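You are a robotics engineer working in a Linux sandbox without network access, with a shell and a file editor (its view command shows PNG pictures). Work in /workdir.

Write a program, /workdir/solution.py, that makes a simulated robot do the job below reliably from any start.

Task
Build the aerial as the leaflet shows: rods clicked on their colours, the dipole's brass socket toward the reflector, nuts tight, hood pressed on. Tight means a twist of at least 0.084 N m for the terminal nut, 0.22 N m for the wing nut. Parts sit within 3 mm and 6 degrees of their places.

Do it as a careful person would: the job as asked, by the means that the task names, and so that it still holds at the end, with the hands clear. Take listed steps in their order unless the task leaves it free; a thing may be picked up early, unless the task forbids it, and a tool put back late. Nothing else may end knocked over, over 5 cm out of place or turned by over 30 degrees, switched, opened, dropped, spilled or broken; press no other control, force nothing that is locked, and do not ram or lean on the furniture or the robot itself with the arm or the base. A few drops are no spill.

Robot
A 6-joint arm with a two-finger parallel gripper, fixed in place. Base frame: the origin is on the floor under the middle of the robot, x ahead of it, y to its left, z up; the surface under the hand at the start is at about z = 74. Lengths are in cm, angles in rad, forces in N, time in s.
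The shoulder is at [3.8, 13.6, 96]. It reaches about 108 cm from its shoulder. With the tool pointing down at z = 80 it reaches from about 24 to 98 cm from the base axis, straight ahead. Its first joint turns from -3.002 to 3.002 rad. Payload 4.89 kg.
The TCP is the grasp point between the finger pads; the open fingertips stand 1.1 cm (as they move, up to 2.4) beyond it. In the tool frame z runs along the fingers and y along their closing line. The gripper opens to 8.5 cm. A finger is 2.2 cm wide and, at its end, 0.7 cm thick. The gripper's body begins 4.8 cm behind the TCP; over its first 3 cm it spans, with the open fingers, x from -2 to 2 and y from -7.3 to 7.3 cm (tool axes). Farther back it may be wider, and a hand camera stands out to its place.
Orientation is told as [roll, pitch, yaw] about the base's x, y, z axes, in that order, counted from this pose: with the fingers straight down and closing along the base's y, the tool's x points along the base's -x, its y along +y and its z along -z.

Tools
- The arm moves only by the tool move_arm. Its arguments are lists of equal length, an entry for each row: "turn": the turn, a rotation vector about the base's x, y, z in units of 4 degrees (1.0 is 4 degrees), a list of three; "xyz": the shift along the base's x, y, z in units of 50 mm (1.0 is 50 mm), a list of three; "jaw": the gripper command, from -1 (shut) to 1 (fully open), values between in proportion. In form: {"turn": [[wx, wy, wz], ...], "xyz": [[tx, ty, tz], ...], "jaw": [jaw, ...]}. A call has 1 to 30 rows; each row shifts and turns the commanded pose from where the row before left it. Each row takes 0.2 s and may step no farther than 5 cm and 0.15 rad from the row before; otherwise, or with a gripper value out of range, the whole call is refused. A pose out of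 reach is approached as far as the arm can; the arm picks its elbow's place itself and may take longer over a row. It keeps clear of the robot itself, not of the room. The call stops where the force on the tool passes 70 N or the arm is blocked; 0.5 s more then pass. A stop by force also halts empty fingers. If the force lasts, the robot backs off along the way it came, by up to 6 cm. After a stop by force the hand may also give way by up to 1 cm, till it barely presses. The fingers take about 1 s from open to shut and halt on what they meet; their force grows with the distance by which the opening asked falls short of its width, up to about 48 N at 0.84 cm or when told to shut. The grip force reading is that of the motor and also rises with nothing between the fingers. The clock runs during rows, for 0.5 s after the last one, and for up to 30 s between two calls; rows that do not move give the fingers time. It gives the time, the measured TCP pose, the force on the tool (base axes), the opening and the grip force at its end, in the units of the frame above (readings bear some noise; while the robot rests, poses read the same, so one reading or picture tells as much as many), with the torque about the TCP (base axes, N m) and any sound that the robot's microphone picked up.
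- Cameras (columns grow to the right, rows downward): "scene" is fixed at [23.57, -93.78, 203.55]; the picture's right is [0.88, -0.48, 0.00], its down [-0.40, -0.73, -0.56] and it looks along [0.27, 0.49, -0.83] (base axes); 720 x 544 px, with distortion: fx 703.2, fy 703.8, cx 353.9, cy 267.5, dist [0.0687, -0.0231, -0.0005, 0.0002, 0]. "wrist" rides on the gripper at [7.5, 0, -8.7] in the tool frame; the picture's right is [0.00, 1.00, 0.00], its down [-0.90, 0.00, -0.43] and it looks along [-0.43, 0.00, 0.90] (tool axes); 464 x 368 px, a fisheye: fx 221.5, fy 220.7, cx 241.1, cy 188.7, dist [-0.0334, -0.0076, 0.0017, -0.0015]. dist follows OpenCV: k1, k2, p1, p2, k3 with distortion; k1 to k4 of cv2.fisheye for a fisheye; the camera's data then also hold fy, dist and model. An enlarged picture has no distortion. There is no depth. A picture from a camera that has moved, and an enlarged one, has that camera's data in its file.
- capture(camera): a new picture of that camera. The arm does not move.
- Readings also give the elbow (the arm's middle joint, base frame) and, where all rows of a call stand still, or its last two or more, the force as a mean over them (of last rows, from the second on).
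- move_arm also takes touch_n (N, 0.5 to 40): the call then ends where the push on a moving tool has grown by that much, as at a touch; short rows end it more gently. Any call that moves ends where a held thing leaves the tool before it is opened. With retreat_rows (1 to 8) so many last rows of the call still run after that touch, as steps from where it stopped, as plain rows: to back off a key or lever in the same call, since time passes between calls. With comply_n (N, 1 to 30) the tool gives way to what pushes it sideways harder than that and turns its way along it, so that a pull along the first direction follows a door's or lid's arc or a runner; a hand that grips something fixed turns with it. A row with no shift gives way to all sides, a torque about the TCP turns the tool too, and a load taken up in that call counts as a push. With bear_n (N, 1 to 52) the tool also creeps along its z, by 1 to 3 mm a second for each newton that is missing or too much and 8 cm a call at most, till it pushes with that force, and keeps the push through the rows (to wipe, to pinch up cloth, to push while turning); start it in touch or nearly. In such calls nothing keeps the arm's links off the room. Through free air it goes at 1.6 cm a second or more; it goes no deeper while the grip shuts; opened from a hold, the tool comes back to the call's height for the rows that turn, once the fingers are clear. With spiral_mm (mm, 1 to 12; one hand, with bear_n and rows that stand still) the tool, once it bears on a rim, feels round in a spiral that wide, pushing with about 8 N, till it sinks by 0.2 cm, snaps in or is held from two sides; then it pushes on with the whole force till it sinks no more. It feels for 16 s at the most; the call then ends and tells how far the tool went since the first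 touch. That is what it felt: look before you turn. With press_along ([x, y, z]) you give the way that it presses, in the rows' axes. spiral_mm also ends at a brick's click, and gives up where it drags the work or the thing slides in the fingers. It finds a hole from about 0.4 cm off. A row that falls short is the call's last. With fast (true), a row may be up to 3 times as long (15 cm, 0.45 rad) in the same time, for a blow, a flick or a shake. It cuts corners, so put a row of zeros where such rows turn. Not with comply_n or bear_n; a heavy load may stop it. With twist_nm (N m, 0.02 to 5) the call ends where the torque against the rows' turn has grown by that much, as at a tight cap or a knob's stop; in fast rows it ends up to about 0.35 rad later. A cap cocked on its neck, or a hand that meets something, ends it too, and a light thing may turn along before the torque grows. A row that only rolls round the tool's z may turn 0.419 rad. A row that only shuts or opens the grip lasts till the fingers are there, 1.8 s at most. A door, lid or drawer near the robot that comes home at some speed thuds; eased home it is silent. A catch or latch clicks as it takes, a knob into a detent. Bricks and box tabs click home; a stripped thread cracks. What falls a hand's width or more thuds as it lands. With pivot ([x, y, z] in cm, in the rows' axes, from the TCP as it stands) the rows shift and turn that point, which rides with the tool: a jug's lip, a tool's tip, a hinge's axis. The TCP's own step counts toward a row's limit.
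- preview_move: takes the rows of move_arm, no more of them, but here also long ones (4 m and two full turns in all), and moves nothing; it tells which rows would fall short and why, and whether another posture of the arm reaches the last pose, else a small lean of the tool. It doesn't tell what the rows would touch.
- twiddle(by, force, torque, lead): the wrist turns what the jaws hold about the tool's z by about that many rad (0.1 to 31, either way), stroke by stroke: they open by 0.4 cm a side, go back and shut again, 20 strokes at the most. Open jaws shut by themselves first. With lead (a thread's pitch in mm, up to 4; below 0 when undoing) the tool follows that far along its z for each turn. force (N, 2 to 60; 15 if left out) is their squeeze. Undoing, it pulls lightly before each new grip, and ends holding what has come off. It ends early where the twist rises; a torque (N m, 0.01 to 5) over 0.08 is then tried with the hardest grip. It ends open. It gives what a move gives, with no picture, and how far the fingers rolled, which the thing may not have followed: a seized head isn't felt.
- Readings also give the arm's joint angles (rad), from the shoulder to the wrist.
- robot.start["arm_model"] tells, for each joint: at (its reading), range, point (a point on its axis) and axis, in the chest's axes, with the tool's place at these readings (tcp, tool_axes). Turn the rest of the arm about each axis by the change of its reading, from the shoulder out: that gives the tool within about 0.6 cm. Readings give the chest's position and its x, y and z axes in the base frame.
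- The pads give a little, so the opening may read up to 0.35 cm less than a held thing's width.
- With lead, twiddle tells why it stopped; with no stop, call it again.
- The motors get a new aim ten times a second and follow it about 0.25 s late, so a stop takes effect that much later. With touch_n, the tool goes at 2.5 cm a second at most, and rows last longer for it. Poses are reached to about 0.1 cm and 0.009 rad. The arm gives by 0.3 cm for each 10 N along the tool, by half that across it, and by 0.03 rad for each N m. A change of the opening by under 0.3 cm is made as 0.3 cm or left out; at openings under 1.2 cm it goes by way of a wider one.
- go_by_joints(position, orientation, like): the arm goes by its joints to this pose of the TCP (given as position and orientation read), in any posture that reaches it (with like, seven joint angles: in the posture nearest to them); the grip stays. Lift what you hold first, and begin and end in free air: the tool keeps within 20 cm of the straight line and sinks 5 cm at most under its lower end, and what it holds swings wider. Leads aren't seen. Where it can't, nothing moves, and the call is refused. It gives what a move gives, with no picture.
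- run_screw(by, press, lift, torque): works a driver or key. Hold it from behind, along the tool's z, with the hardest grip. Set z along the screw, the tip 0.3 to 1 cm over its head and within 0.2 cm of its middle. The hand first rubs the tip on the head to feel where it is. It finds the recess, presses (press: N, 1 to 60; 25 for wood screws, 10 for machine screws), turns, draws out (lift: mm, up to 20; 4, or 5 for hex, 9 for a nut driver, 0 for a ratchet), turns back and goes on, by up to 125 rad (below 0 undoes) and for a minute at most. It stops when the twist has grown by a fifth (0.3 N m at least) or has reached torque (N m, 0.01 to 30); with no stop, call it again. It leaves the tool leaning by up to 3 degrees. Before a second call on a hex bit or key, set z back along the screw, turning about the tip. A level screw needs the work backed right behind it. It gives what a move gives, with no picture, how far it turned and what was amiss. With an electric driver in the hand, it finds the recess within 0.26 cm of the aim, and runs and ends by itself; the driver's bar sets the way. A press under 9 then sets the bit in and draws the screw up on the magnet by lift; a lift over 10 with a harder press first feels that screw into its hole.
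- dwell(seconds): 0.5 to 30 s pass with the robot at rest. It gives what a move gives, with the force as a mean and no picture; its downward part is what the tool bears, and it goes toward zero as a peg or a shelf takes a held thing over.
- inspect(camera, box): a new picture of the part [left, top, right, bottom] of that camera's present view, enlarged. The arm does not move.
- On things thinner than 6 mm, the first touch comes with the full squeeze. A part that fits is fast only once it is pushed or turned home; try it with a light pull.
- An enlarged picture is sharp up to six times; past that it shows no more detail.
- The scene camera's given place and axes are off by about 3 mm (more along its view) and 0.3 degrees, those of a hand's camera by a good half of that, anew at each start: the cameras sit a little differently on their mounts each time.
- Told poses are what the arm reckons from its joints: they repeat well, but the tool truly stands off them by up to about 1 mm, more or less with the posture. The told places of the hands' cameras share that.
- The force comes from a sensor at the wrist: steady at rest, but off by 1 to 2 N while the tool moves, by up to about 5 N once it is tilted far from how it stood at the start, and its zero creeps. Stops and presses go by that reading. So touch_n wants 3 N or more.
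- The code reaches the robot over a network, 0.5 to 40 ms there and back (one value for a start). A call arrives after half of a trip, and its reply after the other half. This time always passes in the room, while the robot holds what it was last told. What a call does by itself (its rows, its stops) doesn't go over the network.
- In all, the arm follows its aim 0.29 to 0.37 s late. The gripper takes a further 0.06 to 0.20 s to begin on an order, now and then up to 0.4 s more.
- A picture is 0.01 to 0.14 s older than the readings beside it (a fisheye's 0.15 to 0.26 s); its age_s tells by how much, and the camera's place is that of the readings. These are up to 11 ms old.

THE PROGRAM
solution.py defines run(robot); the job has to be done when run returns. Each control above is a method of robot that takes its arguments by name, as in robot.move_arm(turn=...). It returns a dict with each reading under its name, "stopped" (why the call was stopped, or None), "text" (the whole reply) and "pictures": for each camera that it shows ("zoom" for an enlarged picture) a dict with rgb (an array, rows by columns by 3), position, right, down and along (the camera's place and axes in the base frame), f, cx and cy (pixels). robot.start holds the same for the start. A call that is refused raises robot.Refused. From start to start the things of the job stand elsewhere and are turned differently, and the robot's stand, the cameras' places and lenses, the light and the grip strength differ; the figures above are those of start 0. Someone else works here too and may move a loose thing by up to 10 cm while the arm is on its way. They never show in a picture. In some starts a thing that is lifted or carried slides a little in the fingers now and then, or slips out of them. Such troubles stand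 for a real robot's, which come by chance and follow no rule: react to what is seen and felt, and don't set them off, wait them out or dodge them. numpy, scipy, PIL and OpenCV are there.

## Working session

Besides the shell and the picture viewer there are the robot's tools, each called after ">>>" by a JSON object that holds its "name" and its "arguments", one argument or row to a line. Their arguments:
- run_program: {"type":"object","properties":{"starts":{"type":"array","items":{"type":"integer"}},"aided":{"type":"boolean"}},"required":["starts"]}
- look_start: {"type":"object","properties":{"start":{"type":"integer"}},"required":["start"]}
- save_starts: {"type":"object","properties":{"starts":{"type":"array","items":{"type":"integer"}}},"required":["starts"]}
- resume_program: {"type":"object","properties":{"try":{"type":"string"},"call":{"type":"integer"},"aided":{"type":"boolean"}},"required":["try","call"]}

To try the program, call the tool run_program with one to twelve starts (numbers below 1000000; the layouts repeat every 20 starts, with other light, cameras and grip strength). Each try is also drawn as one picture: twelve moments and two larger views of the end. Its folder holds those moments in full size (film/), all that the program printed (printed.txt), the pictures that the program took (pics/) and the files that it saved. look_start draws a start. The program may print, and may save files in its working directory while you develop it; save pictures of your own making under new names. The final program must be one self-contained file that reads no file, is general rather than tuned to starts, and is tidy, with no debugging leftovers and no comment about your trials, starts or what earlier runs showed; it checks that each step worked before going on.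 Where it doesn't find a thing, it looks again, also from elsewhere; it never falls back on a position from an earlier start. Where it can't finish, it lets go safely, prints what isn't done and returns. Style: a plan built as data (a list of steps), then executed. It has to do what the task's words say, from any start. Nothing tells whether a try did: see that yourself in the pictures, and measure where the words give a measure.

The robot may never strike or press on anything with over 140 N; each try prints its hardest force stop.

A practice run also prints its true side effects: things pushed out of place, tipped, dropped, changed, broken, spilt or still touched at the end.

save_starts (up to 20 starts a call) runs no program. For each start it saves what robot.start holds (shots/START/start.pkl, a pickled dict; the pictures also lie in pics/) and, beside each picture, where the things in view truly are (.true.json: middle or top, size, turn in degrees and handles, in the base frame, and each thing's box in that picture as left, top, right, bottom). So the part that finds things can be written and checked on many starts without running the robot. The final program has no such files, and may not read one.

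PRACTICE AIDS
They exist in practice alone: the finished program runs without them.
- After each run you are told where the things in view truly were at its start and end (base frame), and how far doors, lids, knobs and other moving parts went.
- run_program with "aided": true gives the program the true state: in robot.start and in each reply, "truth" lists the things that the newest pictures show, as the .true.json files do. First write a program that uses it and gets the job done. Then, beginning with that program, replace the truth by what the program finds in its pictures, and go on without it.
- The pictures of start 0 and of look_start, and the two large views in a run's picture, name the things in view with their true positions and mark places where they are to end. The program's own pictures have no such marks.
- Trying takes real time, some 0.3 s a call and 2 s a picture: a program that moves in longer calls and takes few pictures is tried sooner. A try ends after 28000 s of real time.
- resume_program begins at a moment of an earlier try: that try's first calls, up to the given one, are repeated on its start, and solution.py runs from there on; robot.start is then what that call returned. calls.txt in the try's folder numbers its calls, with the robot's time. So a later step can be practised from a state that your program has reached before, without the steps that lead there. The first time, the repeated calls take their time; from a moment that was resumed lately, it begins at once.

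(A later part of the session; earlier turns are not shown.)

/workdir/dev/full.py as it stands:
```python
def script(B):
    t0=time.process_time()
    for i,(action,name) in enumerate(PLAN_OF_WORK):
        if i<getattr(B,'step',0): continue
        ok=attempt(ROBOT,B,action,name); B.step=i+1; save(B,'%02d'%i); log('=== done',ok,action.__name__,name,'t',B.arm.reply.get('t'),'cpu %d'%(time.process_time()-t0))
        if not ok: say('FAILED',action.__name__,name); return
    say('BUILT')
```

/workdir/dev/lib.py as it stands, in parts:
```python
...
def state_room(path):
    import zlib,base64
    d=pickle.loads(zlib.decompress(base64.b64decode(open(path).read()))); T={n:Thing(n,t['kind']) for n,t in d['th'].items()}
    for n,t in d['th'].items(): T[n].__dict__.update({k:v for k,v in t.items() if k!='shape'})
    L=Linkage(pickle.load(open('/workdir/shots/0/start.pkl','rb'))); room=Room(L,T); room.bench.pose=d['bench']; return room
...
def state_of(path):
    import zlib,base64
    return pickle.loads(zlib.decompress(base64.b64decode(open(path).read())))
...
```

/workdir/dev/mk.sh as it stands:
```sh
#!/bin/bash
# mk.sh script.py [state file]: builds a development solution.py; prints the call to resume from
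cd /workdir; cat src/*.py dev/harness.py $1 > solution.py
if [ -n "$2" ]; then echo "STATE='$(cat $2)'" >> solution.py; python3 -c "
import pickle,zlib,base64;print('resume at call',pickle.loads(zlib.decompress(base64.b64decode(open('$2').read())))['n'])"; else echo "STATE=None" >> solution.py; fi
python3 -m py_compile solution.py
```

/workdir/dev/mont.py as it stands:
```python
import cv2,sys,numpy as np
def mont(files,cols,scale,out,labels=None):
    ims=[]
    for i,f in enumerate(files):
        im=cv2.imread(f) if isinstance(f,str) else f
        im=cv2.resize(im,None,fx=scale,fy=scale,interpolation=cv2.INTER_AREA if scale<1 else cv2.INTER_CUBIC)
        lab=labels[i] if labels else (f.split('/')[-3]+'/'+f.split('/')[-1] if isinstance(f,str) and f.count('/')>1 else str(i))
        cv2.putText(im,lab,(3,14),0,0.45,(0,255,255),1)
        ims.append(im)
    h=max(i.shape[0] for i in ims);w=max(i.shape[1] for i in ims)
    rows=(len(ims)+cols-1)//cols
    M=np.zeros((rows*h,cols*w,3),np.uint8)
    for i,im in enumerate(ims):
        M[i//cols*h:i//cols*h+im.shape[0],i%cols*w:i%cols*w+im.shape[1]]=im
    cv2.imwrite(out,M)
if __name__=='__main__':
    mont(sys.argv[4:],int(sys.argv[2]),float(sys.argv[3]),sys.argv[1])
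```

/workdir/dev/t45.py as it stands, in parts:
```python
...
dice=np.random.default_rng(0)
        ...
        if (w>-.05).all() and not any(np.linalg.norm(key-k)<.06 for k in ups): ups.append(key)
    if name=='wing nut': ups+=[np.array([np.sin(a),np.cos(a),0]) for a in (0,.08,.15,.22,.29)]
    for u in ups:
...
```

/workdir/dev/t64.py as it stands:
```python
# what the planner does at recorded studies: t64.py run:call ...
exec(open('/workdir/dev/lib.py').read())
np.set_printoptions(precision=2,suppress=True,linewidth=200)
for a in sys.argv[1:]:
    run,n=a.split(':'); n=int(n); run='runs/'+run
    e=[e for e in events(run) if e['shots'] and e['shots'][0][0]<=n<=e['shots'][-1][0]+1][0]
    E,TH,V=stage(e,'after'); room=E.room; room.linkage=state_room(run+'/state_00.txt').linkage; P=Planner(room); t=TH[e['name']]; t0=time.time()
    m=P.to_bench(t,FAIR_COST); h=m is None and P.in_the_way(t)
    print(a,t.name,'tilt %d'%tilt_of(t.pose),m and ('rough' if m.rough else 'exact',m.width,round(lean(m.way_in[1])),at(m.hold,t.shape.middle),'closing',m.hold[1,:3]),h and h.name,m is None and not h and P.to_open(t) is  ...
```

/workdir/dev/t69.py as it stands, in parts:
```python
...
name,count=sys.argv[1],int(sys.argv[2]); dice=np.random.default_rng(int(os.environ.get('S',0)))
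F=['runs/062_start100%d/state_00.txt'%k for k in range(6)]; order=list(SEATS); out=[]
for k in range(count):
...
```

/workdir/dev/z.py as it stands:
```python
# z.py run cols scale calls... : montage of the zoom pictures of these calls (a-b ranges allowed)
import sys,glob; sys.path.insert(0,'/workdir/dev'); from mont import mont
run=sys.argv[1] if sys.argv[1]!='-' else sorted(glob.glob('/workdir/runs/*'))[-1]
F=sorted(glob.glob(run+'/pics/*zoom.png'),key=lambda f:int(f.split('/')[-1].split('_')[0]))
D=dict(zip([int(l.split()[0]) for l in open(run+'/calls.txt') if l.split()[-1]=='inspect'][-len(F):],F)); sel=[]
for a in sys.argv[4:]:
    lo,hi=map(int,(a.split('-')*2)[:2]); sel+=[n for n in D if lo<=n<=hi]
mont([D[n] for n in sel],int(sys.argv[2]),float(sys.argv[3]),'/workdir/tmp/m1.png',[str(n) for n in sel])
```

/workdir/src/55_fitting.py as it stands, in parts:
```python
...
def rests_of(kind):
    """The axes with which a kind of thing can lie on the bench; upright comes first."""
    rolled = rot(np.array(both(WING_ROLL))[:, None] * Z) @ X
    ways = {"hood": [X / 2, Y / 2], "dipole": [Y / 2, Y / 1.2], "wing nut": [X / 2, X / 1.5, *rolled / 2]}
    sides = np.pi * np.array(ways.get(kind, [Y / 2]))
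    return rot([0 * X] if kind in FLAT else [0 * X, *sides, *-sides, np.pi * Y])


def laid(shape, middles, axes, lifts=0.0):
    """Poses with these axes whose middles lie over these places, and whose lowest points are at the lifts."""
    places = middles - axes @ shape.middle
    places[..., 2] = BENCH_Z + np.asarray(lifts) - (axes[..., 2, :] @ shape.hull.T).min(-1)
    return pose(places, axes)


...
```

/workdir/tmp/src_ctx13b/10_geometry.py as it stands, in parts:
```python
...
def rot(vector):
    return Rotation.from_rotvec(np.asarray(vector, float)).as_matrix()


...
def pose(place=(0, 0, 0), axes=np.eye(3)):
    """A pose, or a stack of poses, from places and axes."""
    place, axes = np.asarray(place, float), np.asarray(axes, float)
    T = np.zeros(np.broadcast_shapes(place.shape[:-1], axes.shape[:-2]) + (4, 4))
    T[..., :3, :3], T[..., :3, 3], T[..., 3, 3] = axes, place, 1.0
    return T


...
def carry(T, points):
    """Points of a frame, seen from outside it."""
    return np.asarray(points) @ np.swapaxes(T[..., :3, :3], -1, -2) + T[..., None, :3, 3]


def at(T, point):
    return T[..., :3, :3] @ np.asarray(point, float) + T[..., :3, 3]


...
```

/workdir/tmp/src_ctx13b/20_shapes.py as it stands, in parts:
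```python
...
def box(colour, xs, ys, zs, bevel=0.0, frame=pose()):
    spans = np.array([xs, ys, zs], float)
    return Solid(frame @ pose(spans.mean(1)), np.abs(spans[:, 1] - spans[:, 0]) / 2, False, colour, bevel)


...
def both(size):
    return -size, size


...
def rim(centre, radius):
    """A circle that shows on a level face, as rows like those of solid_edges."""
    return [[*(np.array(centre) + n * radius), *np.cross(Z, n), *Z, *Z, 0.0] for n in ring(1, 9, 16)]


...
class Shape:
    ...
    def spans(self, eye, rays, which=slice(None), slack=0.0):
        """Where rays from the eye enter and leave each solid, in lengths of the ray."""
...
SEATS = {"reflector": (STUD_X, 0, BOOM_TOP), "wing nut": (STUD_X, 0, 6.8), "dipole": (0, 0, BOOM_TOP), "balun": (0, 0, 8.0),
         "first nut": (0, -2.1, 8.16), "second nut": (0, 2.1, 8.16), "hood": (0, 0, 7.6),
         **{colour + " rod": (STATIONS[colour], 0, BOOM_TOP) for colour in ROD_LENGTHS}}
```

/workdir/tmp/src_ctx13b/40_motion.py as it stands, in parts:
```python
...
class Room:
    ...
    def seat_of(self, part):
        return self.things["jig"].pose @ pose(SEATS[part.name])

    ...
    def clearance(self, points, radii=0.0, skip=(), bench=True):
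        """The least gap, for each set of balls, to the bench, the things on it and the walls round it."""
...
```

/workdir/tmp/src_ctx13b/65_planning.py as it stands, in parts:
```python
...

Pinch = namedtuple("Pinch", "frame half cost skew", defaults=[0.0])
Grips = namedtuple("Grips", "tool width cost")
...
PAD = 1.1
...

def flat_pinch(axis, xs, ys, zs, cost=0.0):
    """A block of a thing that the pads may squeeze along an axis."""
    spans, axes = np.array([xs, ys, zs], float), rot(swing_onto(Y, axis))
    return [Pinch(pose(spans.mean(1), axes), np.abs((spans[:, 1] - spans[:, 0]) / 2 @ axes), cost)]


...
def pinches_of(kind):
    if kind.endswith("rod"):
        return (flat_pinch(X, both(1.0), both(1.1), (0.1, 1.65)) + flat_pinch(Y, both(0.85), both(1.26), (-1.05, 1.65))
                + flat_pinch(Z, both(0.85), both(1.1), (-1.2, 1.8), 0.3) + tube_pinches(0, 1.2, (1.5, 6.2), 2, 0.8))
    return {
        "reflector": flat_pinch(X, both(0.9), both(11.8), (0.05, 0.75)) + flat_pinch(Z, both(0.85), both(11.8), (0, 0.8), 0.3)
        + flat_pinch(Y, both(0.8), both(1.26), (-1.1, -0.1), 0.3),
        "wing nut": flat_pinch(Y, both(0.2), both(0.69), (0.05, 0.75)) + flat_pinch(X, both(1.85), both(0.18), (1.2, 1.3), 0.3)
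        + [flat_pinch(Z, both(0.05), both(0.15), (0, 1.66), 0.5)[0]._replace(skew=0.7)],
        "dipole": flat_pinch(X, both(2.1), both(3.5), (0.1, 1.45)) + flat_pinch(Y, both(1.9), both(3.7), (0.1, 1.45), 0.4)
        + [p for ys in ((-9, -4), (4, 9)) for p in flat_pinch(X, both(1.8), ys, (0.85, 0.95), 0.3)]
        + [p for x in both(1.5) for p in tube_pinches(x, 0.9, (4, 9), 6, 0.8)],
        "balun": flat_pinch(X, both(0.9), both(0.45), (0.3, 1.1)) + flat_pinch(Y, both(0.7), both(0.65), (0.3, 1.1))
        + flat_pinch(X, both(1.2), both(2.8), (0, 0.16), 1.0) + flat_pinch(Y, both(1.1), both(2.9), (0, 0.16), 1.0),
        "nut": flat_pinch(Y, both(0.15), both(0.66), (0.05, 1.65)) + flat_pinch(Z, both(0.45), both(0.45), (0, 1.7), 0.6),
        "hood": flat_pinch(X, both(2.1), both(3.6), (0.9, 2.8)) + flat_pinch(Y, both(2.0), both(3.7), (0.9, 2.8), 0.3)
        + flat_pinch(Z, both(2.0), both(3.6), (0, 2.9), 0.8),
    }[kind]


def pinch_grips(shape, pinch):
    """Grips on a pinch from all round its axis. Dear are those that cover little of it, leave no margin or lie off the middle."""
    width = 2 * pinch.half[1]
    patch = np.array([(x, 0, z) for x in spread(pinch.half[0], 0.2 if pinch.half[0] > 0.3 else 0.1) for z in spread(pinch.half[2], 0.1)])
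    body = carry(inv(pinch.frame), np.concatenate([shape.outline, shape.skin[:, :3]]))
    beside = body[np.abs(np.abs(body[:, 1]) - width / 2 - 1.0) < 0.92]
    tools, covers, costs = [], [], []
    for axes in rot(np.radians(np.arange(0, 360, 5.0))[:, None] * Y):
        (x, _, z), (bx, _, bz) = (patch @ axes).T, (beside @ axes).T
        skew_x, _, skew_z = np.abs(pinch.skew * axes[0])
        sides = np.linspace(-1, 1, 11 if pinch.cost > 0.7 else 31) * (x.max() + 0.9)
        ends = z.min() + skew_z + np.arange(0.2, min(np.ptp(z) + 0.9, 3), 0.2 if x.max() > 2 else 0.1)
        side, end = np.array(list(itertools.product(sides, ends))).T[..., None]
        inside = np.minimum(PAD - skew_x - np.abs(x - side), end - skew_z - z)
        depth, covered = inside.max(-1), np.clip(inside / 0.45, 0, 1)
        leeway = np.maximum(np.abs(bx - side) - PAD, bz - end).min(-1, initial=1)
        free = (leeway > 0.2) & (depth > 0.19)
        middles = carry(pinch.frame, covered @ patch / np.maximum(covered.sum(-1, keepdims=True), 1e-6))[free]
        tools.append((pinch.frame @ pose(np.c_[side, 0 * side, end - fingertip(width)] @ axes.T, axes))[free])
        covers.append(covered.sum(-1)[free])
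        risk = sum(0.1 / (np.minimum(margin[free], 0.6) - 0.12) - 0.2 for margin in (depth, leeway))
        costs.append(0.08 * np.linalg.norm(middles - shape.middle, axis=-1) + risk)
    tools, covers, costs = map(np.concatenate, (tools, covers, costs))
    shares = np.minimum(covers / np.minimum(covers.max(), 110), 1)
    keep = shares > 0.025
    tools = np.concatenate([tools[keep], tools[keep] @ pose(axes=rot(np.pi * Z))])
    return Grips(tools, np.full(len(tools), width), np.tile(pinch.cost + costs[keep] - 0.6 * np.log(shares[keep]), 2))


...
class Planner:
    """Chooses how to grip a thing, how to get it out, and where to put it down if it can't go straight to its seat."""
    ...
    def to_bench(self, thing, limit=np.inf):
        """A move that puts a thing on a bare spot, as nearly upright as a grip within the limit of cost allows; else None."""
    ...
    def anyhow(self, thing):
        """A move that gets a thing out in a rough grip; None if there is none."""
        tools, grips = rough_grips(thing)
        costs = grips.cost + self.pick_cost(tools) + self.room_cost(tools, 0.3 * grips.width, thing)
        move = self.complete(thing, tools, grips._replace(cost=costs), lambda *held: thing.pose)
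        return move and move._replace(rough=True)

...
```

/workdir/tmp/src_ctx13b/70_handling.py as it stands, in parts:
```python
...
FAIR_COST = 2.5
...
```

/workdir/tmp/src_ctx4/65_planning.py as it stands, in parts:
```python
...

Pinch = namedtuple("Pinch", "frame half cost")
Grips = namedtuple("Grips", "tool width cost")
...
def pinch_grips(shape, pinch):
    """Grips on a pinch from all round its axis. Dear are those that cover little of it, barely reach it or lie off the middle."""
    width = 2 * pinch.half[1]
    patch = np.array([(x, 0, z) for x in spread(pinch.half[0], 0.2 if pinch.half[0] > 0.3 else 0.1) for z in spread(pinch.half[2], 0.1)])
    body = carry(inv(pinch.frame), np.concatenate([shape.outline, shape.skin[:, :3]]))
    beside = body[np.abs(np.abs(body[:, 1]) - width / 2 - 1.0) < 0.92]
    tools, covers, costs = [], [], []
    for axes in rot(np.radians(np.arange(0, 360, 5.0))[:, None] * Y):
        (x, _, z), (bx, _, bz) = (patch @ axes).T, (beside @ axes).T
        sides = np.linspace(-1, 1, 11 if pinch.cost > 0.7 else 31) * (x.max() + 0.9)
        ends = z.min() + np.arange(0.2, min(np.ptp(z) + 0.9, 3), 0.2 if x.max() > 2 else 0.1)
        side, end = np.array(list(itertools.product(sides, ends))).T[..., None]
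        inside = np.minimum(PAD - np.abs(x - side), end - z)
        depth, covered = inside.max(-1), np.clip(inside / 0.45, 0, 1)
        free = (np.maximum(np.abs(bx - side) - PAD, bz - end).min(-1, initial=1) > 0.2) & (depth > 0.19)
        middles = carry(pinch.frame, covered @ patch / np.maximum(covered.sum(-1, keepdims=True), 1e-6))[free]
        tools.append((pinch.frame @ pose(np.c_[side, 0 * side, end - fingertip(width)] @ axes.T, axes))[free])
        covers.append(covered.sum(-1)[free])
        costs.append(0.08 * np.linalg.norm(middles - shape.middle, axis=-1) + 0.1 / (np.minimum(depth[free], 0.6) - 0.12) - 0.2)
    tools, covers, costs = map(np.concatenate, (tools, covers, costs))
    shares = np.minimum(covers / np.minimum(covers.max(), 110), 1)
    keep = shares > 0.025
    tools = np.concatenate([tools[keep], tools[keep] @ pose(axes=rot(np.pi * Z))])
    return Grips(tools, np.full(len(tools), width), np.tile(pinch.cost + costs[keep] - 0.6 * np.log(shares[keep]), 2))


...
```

```bash
cd /workdir && cp -r src tmp/src_ctx14a && cat > tmp/e1.py <<'E'
import sys; sys.path.insert(0,'/workdir/dev'); from ed import *
sub("""(0, 1.66), 0.5)[0]._replace(skew=0.7)]""","""(0, 1.66), 2.0)[0]._replace(skew=0.7)]""")
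E
python3 tmp/e1.py && cat > dev/t80.py <<'E'
# wing nut dropped round the jig: how often only the axial pinch serves, and whether a rough grip would
exec(open('/workdir/dev/lib.py').read())
np.set_printoptions(precision=2,suppress=True,linewidth=200)
name,count='wing nut',int(sys.argv[1]); dice=np.random.default_rng(int(os.environ.get('S',0)))
F=['runs/062_start100%d/state_00.txt'%k for k in range(6)]; order=list(SEATS); out=[]
for k in range(count):
    room=state_room(F[k%6]); room.linkage.__dict__.update(state_of(F[k%6])['link']); J=room.things['jig'].pose
    for n in order:
        x=room.things[n]; x.built=order.index(n)<order.index(name); x.pose=room.seat_of(x) if x.built else None
    t=room.things[name]; sh=t.shape; sx=SEATS[name][0]
    while True:
        R=rot(dice.uniform(-4,4)*Z)@dice.choice(rests_of(t.kind)); p=np.array([np.clip(sx+dice.normal(0,7),-13,33),dice.uniform(-9,9),0]); on=-7.45<p[0]<23.95 and abs(p[1])<3.5
        T=laid(sh,at(J,p),R,.62*on)
        if room.clearance(carry(T,sh.outline),0.,(t,),bench=False)>0: break
    t.pose=T; P=Planner(room); t0=time.time(); m=P.to_bench(t,FAIR_COST)
    r='none' if m is None else '%.2f'%m.width
    if r in('none','1.66'): r+='/rough' if P.anyhow(t) is not None else '/-'
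    out.append(r)
print(name,{r:out.count(r) for r in set(out)})
E
(S=1 timeout 500 python3 dev/t80.py 70 > tmp/o1.txt 2>&1 &) ; timeout 400 python3 dev/t64.py 079_start1035:201 078_start1029:334 069_start1002:283 066_start1015:172; timeout 200 python3 dev/t45.py "wing nut"; sleep 100; cat tmp/o1.txt
```

```text
079_start1035:201 wing nut tilt 89 ('exact', np.float64(1.66), 17, array([0.18, 0.  , 2.33]), 'closing', array([0., 0., 1.])) False False 0.8s
wing nut up [0.34 0.59 0.73] tilt 43 ['0>S', '0>S', 'X']
wing nut up [ 0.28  0.96 -0.  ] tilt 90 ['108>28>S', '108>28>S', 'X']
wing nut up [0.98 0.   0.22] tilt 77 ['0>S', '0>S', '0>S']
wing nut up [ 0.    0.87 -0.49] tilt 119 ['28>S', '28>S', '108>28>S']
wing nut up [ 0.  0. -1.] tilt 180 ['119>28>S', '119>28>S', '119>28>S']
wing nut up [ 0.13  0.99 -0.  ] tilt 90 ['28>S', '28>S', '28>S']
wing nut up [0. 0. 1.] tilt 0 ['S', 'S', 'S']
wing nut up [0. 1. 0.] tilt 90 ['28>S', '28>S', '28>S']
wing nut up [0.08 1.   0.  ] tilt 90 ['28>S', '28>S', '108>28>S']
wing nut up [0.15 0.99 0.  ] tilt 90 ['28>S', '28>S', '28>S']
wing nut up [0.22 0.98 0.  ] tilt 90 ['28>S', '28>S', '28>S']
wing nut up [0.29 0.96 0.  ] tilt 90 ['108>28>S', '108>28>S', 'X']Traceback (most recent call last):
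  File "/workdir/dev/t64.py", line 7, in <module>
    E,TH,V=stage(e,'after'); room=E.room; room.linkage=state_room(run+'/state_00.txt').linkage; P=Planner(room); t=TH[e['name']]; t0=time.time()
                                                       ~~~~~~~~~~^^^^^^^^^^^^^^^^^^^^^
  File "<string>", line 80, in state_room
FileNotFoundError: [Errno 2] No such file or directory: 'runs/078_start1029/state_00.txt'
```

```bash
cd /workdir && cat tmp/o1.txt; grep -n "def wing" -A10 src/20_shapes.py; grep -n "wing" src/20_shapes.py; cat dev/at.py dev/step.py dev/steps.py
```

```text
13:    axes = rot(swing_onto(Z, unit(end - start) * np.sign(end[2] - start[2] + 1e-9)))
212:    "wing nut": Shape([tube("metal", (0, 0, 0), (0, 0, 0.8), 0.69)]
224:SEATS = {"reflector": (STUD_X, 0, BOOM_TOP), "wing nut": (STUD_X, 0, 6.8), "dipole": (0, 0, BOOM_TOP), "balun": (0, 0, 8.0),
# at.py run call [script]: builds a dev solution that goes on from the end of the recorded study nearest to that call
exec(open('/workdir/dev/lib.py').read())
import zlib,base64,subprocess
run,n='runs/'+sys.argv[1],int(sys.argv[2])
e=[e for e in events(run) if e['what'] in('study','survey') and e['shots'] and e['shots'][0][0]<=n<=e['shots'][-1][0]+1][0]
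calls={int(l.split()[0]):l.split()[-1] for l in open(run+'/calls.txt')}; k=e['shots'][-1][0]
while calls[k]!='move_arm': k-=1
d=max((d for d in map(state_of,glob.glob(run+'/state_*.txt')) if d['n']<=k),key=lambda d:(d['n'],d['own']['step']))
for name,t in d['th'].items(): t.update(pose=e['after'][name],built=name in e['built'],missed=[])
d['a'].update(tool=e['tool'],aim=e['tool'],trust=0,jaw=1.0,load=None,opening=8.53); d['n']=k
open('tmp/state.txt','wb').write(base64.b64encode(zlib.compress(pickle.dumps(d))))
subprocess.run(['dev/mk.sh',sys.argv[3] if len(sys.argv)>3 else 'dev/fetch.py','tmp/state.txt'])
# the pending step in full
def script(B):
    action,name=PLAN_OF_WORK[B.step]; global ATTEMPTS; ATTEMPTS=5
    say('RESULT',attempt(ROBOT,B,action,name),name)
# the pending step and the next one in full
def script(B):
    for action,name in PLAN_OF_WORK[B.step:B.step+2]: say('RESULT',attempt(ROBOT,B,action,name),name)
```

```bash
cd /workdir && sed -n 205,226p src/20_shapes.py; cat dev/fetch.py; sleep 120; cat tmp/o1.txt
```

```text
    "long batten": batten_shape(20.5),
    "short batten": batten_shape(11.0),
    "board": Shape([box("wood", both(13.5), both(2.8), (0, 0.8), 0.05)], spacing=1.0),
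    "leaflet": Shape([box("paper", both(21.0), both(0.15), (0, 29.7), frame=pose((0, -9.6, 0), rot(-0.47 * X))),
                      box("paper", both(21.0), (-9.6, 9.6), (0, 0.2))], spacing=3.0),
    "reflector": Shape([box("metal", both(0.9), both(12.0), (0, 0.8), 0.06)] + saddle("metal", 1.8),
                       [rim((0, 0, 0.8), 0.38)], spacing=0.7),
    "wing nut": Shape([tube("metal", (0, 0, 0), (0, 0, 0.8), 0.69)]
                      + [box("metal", both(0.57), both(0.18), both(0.6), 0.06, pose((s * 1.13, 0, 0.96), rot(s * 0.22 * Y)))
                         for s in both(1)], [rim((0, 0, 0.8), 0.31)], spacing=0.25),
    "dipole": dipole_shape(),
    "balun": Shape([box("circuit", both(1.2), both(2.9), (0, 0.16)), box("core", both(0.9), both(0.65), (0.16, 1.3), 0.25)],
                   [rim((0, y, 0.16), 0.28) for y in both(2.1)], spacing=0.4),
    "nut": Shape([tube("brass", (0, 0, 0), (0, 0, 1.7), 0.645)], [rim((0, 0, 1.7), 0.21)], spacing=0.25),
    "hood": Shape([box("grey", both(2.1), both(3.7), (0, 2.9), 0.03)], spacing=0.7),
    **{colour + " rod": rod_shape(colour, length) for colour, length in ROD_LENGTHS.items()},
}


SEATS = {"reflector": (STUD_X, 0, BOOM_TOP), "wing nut": (STUD_X, 0, 6.8), "dipole": (0, 0, BOOM_TOP), "balun": (0, 0, 8.0),
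         "first nut": (0, -2.1, 8.16), "second nut": (0, 2.1, 8.16), "hood": (0, 0, 7.6),
         **{colour + " rod": (STATIONS[colour], 0, BOOM_TOP) for colour in ROD_LENGTHS}}
# the pending step, but only till its part is brought to the seat
def script(B):
    action,name=PLAN_OF_WORK[B.step]; global ATTEMPTS; ATTEMPTS=4
    say('RESULT',attempt(ROBOT,B,(lambda B,t:B.bring(t)) if name in SEATS and action is not Builder.make_room else action,name),name)
wing nut {'none/-': 8, 'none/rough': 37, '1.66/rough': 6, '1.38': 6, '3.70': 13}
```

```bash
cd /workdir && cat > tmp/e1.py <<'E'
import sys; sys.path.insert(0,'/workdir/dev'); from ed import *
sub("""        + [flat_pinch(Z, both(0.05), both(0.15), (0, 1.66), 2.0)[0]._replace(skew=0.7)],
""","""        + [p for wing in WINGS for p in flat_pinch(Z, both(0.55), both(0.18), both(0.6), 0.6, wing)],
""")
sub('''Pinch = namedtuple("Pinch", "frame half cost skew", defaults=[0.0])''','''Pinch = namedtuple("Pinch", "frame half cost")''')
sub("def flat_pinch(axis, xs, ys, zs, cost=0.0):","def flat_pinch(axis, xs, ys, zs, cost=0.0, frame=np.eye(4)):")
sub("return [Pinch(pose(spans.mean(1), axes), np.abs(","return [Pinch(frame @ pose(spans.mean(1), axes), np.abs(")
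sub("""        skew_x, _, skew_z = np.abs(pinch.skew * axes[0])
""","")
sub("ends = z.min() + skew_z + np.arange","ends = z.min() + np.arange")
sub("inside = np.minimum(PAD - skew_x - np.abs(x - side), end - skew_z - z)","inside = np.minimum(PAD - np.abs(x - side), end - z)")
sub("""                      + [box("metal", both(0.57), both(0.18), both(0.6), 0.06, pose((s * 1.13, 0, 0.96), rot(s * 0.22 * Y)))
                         for s in both(1)], [rim((0, 0, 0.8), 0.31)], spacing=0.25),
""","""                      + [box("metal", both(0.57), both(0.18), both(0.6), 0.06, wing) for wing in WINGS],
                      [rim((0, 0, 0.8), 0.31)], spacing=0.25),
""")
E
python3 tmp/e1.py; grep -n "^SHAPES\|^STUD_X\|^ROD_LENGTHS\|^STATIONS\|^BOOM_TOP" src/20_shapes.py; sed -n '/^STUD_X/,+4p;/^BOOM_TOP/,+4p' src/20_shapes.py
```

```text
197:STUD_X, BOOM_TOP = -7.8, 6.0
198:STATIONS = {"black": 0.0, "red": 6.5, "orange": 12.0, "yellow": 17.5, "green": 23.0, "blue": 28.5}
199:ROD_LENGTHS = {"red": 17.6, "orange": 16.6, "yellow": 15.6, "green": 14.6, "blue": 13.6}
201:SHAPES = {
STUD_X, BOOM_TOP = -7.8, 6.0
STATIONS = {"black": 0.0, "red": 6.5, "orange": 12.0, "yellow": 17.5, "green": 23.0, "blue": 28.5}
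ROD_LENGTHS = {"red": 17.6, "orange": 16.6, "yellow": 15.6, "green": 14.6, "blue": 13.6}
BENCH_HALF = np.array([67.5, 35.5])
SHAPES = {
```

```bash
cd /workdir && cat > tmp/e1.py <<'E'
import sys; sys.path.insert(0,'/workdir/dev'); from ed import *
sub("""BENCH_HALF = np.array([67.5, 35.5])
""","""BENCH_HALF = np.array([67.5, 35.5])
WINGS = [pose((s * 1.13, 0, 0.96), rot(s * 0.22 * Y)) for s in both(1)]
""")
E
python3 tmp/e1.py; (S=1 timeout 500 python3 dev/t80.py 70 > tmp/o1.txt 2>&1 &) ; timeout 400 python3 dev/t64.py 079_start1035:201 069_start1002:283 066_start1015:172 066_start1012:215 065_start1008:174; timeout 200 python3 dev/t45.py "wing nut"; sleep 150; cat tmp/o1.txt
```

```text
079_start1035:201 wing nut tilt 89 ('exact', np.float64(1.2), 17, array([ 2.25, -0.37,  2.27]), 'closing', array([0.22, 0.  , 0.98])) False False 0.9s
069_start1002:283 wing nut tilt 89 ('exact', np.float64(1.2), 17, array([-2.25, -0.37,  2.27]), 'closing', array([-0.22,  0.  ,  0.98])) False False 0.6s
066_start1015:172 wing nut tilt 90 ('exact', np.float64(1.2), 17, array([-2.25,  0.37,  2.27]), 'closing', array([ 0.22, -0.  , -0.98])) False False 0.7s
066_start1012:215 wing nut tilt 89 ('exact', np.float64(1.2), 17, array([ 2.25, -0.37,  2.27]), 'closing', array([0.22, 0.  , 0.98])) False False 0.7s
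065_start1008:174 wing nut tilt 90 ('exact', np.float64(1.2), 17, array([-2.25, -0.37,  2.27]), 'closing', array([-0.22,  0.  ,  0.98])) False False 0.7s
wing nut up [0.34 0.59 0.73] tilt 43 ['0>S', '0>S', '108>28>S']
wing nut up [ 0.28  0.96 -0.  ] tilt 90 ['108>28>S', '108>28>S', '108>28>S']
wing nut up [0.98 0.   0.22] tilt 77 ['0>S', '0>S', '0>S']
wing nut up [ 0.    0.87 -0.49] tilt 119 ['28>S', '28>S', '108>28>S']
wing nut up [ 0.  0. -1.] tilt 180 ['119>28>S', '119>28>S', '119>28>S']
wing nut up [ 0.13  0.99 -0.  ] tilt 90 ['28>S', '28>S', '28>S']
wing nut up [0. 0. 1.] tilt 0 ['S', 'S', 'S']
wing nut up [0. 1. 0.] tilt 90 ['28>S', '28>S', '28>S']
wing nut up [0.08 1.   0.  ] tilt 90 ['28>S', '28>S', '108>28>S']
wing nut up [0.15 0.99 0.  ] tilt 90 ['28>S', '28>S', '28>S']
wing nut up [0.22 0.98 0.  ] tilt 90 ['108>28>S', '108>28>S', '28>S']
wing nut up [0.29 0.96 0.  ] tilt 90 ['108>28>S', '108>28>S', '108>28>S']
```

```bash
cd /workdir && cat tmp/o1.txt; timeout 100 python3 dev/at.py 079_start1035 201
```

```text
resume at call 199
```

>>> {"name": "resume_program", "arguments": {
  "try": "079_start1035",
  "call": 199
}}

```text
start 1035: the program ran to its end; ended at 394 s after 99 calls; force stops 0; side effects: wj wing nut is still touched; picture: runs/081_start1035/film.png
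truly, at the start (base frame, cm): reflector bar middle [45.0, -6.9, 75.0], turned 79.0 degrees; balun board middle [31.7, -55.9, 75.2], turned -1.0 degrees; wing nut middle [43.4, -54.6, 74.7], turned 126.0 degrees; folded dipole middle [40.3, -24.5, 76.1], turned 77.0 degrees; terminal nut middle [54.8, -61.8, 74.6], turned -136.0 degrees; terminal nut middle [63.3, -59.2, 74.6], turned -130.0 degrees; weather hood middle [73.3, -37.0, 75.4], turned -91.0 degrees; director rod middle [32.6, 20.1, 75.5], turned -157.0 degrees; director rod middle [37.3, 37.8, 75.1], turned 125.0 degrees; director rod middle [39.1, 16.5, 76.7], turned -81.0 degrees; director rod middle [57.3, 4.9, 75.0], turned 40.0 degrees; director rod middle [33.6, 12.0, 75.0], turned -85.0 degrees; narrow board middle [43.5, -49.3, 74.4], turned -78.0 degrees; short batten middle [45.1, -34.9, 75.2], turned -87.0 degrees
truly, at the end (base frame, cm): reflector bar middle [51.3, 7.8, 79.8], turned 90.0 degrees; balun board middle [31.7, -55.9, 75.2], turned -1.0 degrees; wing nut middle [51.3, 7.8, 82.3], turned 103.0 degrees; folded dipole middle [40.3, -24.5, 76.1], turned 77.0 degrees; terminal nut middle [54.8, -61.8, 74.6], turned -136.0 degrees; terminal nut middle [63.3, -59.2, 74.6], turned -130.0 degrees; weather hood middle [73.3, -37.0, 75.4], turned -91.0 degrees; director rod middle [64.4, -43.0, 75.5], turned 45.0 degrees; director rod middle [37.3, 37.8, 75.1], turned 125.0 degrees; director rod middle [39.1, 16.5, 76.7], turned -82.0 degrees; director rod middle [58.7, 29.0, 75.5], turned -165.0 degrees; director rod middle [46.7, 40.9, 75.0], turned 15.0 degrees; long batten middle [37.6, 25.4, 75.2], turned -81.0 degrees; leaflet middle [80.2, -2.3, 87.3], turned -106.0 degrees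; short batten middle [45.1, -34.9, 75.2], turned -87.0 degrees
 215 SETBACK the fingers did not close on the wing nut as they should op [2.16, 0.32, 2.21, 2.21]
<lambda>, wing nut: the fingers did not close on the wing nut as they should
 231 SETBACK the fingers did not close on the wing nut as they should op [2.16, 0.32, 2.24, 2.24]
<lambda>, wing nut: the fingers did not close on the wing nut as they should
 247 SETBACK the fingers did not close on the wing nut as they should op [4.72, 2.53, 4.72, 4.72]
<lambda>, wing nut: the fingers did not close on the wing nut as they should
 298 RESULT True wing nut
```

```bash
cd /workdir && cat runs/081_start1035/log.txt | cut -c1-200; timeout 60 python3 dev/z.py runs/081_start1035 5 0.6 200-260
```

```text
 208 study wing nut True [47.3 -56.8 74.7] tilt 90 lift -0.00 
 208 pick wing nut w1.20 lean 16/18 hold [2.25 -0.37 2.27] out [0.0 0.0 3.0] to [43.0 -60.8 74.9] tilt 108
 213     move_arm {} 3 p [48.48 -57.70 77.56] F [-0.8 -0.2 -0.6] M [0.01 -0.13 0.02] op 0.32 stopped in row 2: the held thing left the tool 
 215 SETBACK the fingers did not close on the wing nut as they should op [2.16, 0.32, 2.21, 2.21]
 224 study wing nut True [47.9 -56.6 74.7] tilt 90 lift -0.00 
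 224 pick wing nut w1.20 lean 16/18 hold [-2.25 -0.37 2.27] out [0.0 -0.0 3.0] to [43.0 -60.8 74.9] tilt 108
 231 SETBACK the fingers did not close on the wing nut as they should op [2.16, 0.32, 2.24, 2.24]
 240 study wing nut True [47.9 -56.1 74.6] tilt 119 lift 0.00 
 240 pick wing nut w3.70 lean 44/46 hold [0.41 0.00 2.22] out [0.0 0.0 3.0] to [35.0 -40.4 74.3] tilt 28
 245     move_arm {} 3 p [48.46 -54.95 76.47] F [0.8 -1.4 0.4] M [0.02 0.08 -0.08] op 2.53 stopped in row 2: the held thing left the tool 
 247 SETBACK the fingers did not close on the wing nut as they should op [4.72, 2.53, 4.72, 4.72]
 256 study wing nut False [48.3 -58.1 74.7] tilt 133 lift 0.01 
 265 study wing nut True [48.5 -58.1 74.6] tilt 119 lift 0.01 
 265 pick wing nut w3.70 lean 49/41 hold [-0.43 -0.00 2.15] out [0.0 -0.0 3.0] to [40.4 -60.9 74.3] tilt 28
 271   gripped 3.71
 273   in_hand wing nut near [0.14 0.05 0.00][-0.0 -0.1 0.0] 0.50 far [0.11 0.05 0.06][-0.0 -1.2 0.0] 0.61 
 275     move_arm {'touch_n': 3} 8 p [39.20 -60.61 76.56] F [-0.2 -0.5 -0.9] M [0.08 -0.13 0.03] op 3.71 stopped in row 8: touch 
 287 study wing nut True [40.7 -61.0 74.8] tilt 0 lift -0.00 
 287 pick wing nut w3.70 lean 0/0 hold [0.00 0.00 2.10] out [-0.0 0.0 3.0] to [51.4 7.8 80.8] tilt 0
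 293   gripped 3.68
 295   in_hand wing nut near [0.03 -0.01 0.00][0.0 -0.0 -0.0] 0.49 far [-0.03 -0.01 0.10][0.0 0.2 -0.0] 0.53 
 297     move_arm {'touch_n': 5} 8 p [51.48 7.86 84.40] F [-0.3 -0.2 1.1] M [0.06 -0.05 0.01] op 3.68 stopped in row 6: touch 
 298   brought wing nut [-0.05 0.02 0.62]
 298 RESULT True wing nut
```

View /workdir/tmp/m1.png

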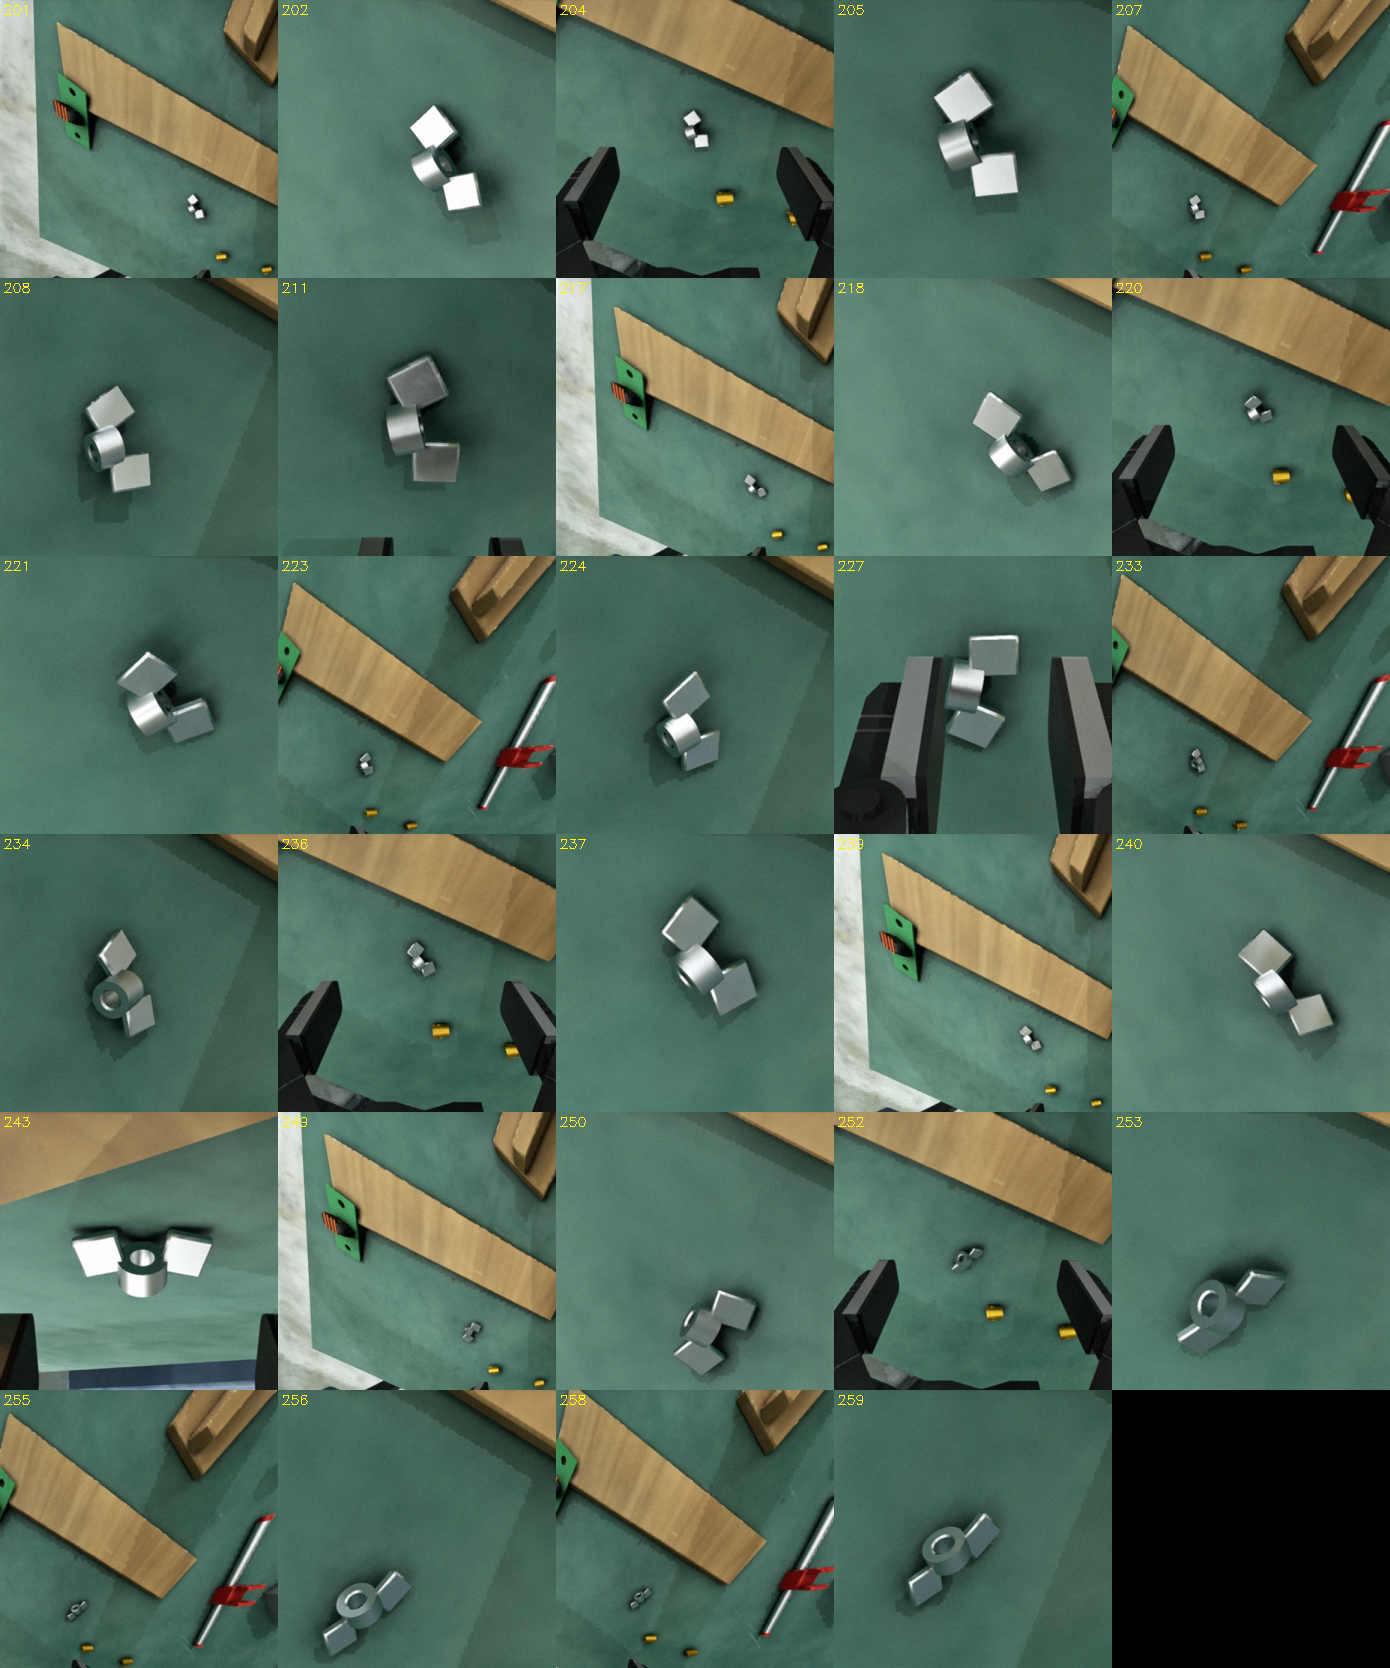

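```bash
cd /workdir && cp tmp/src_ctx14a/*.py src/ && dev/mk.sh dev/full.py
```

```text
(no output)
```

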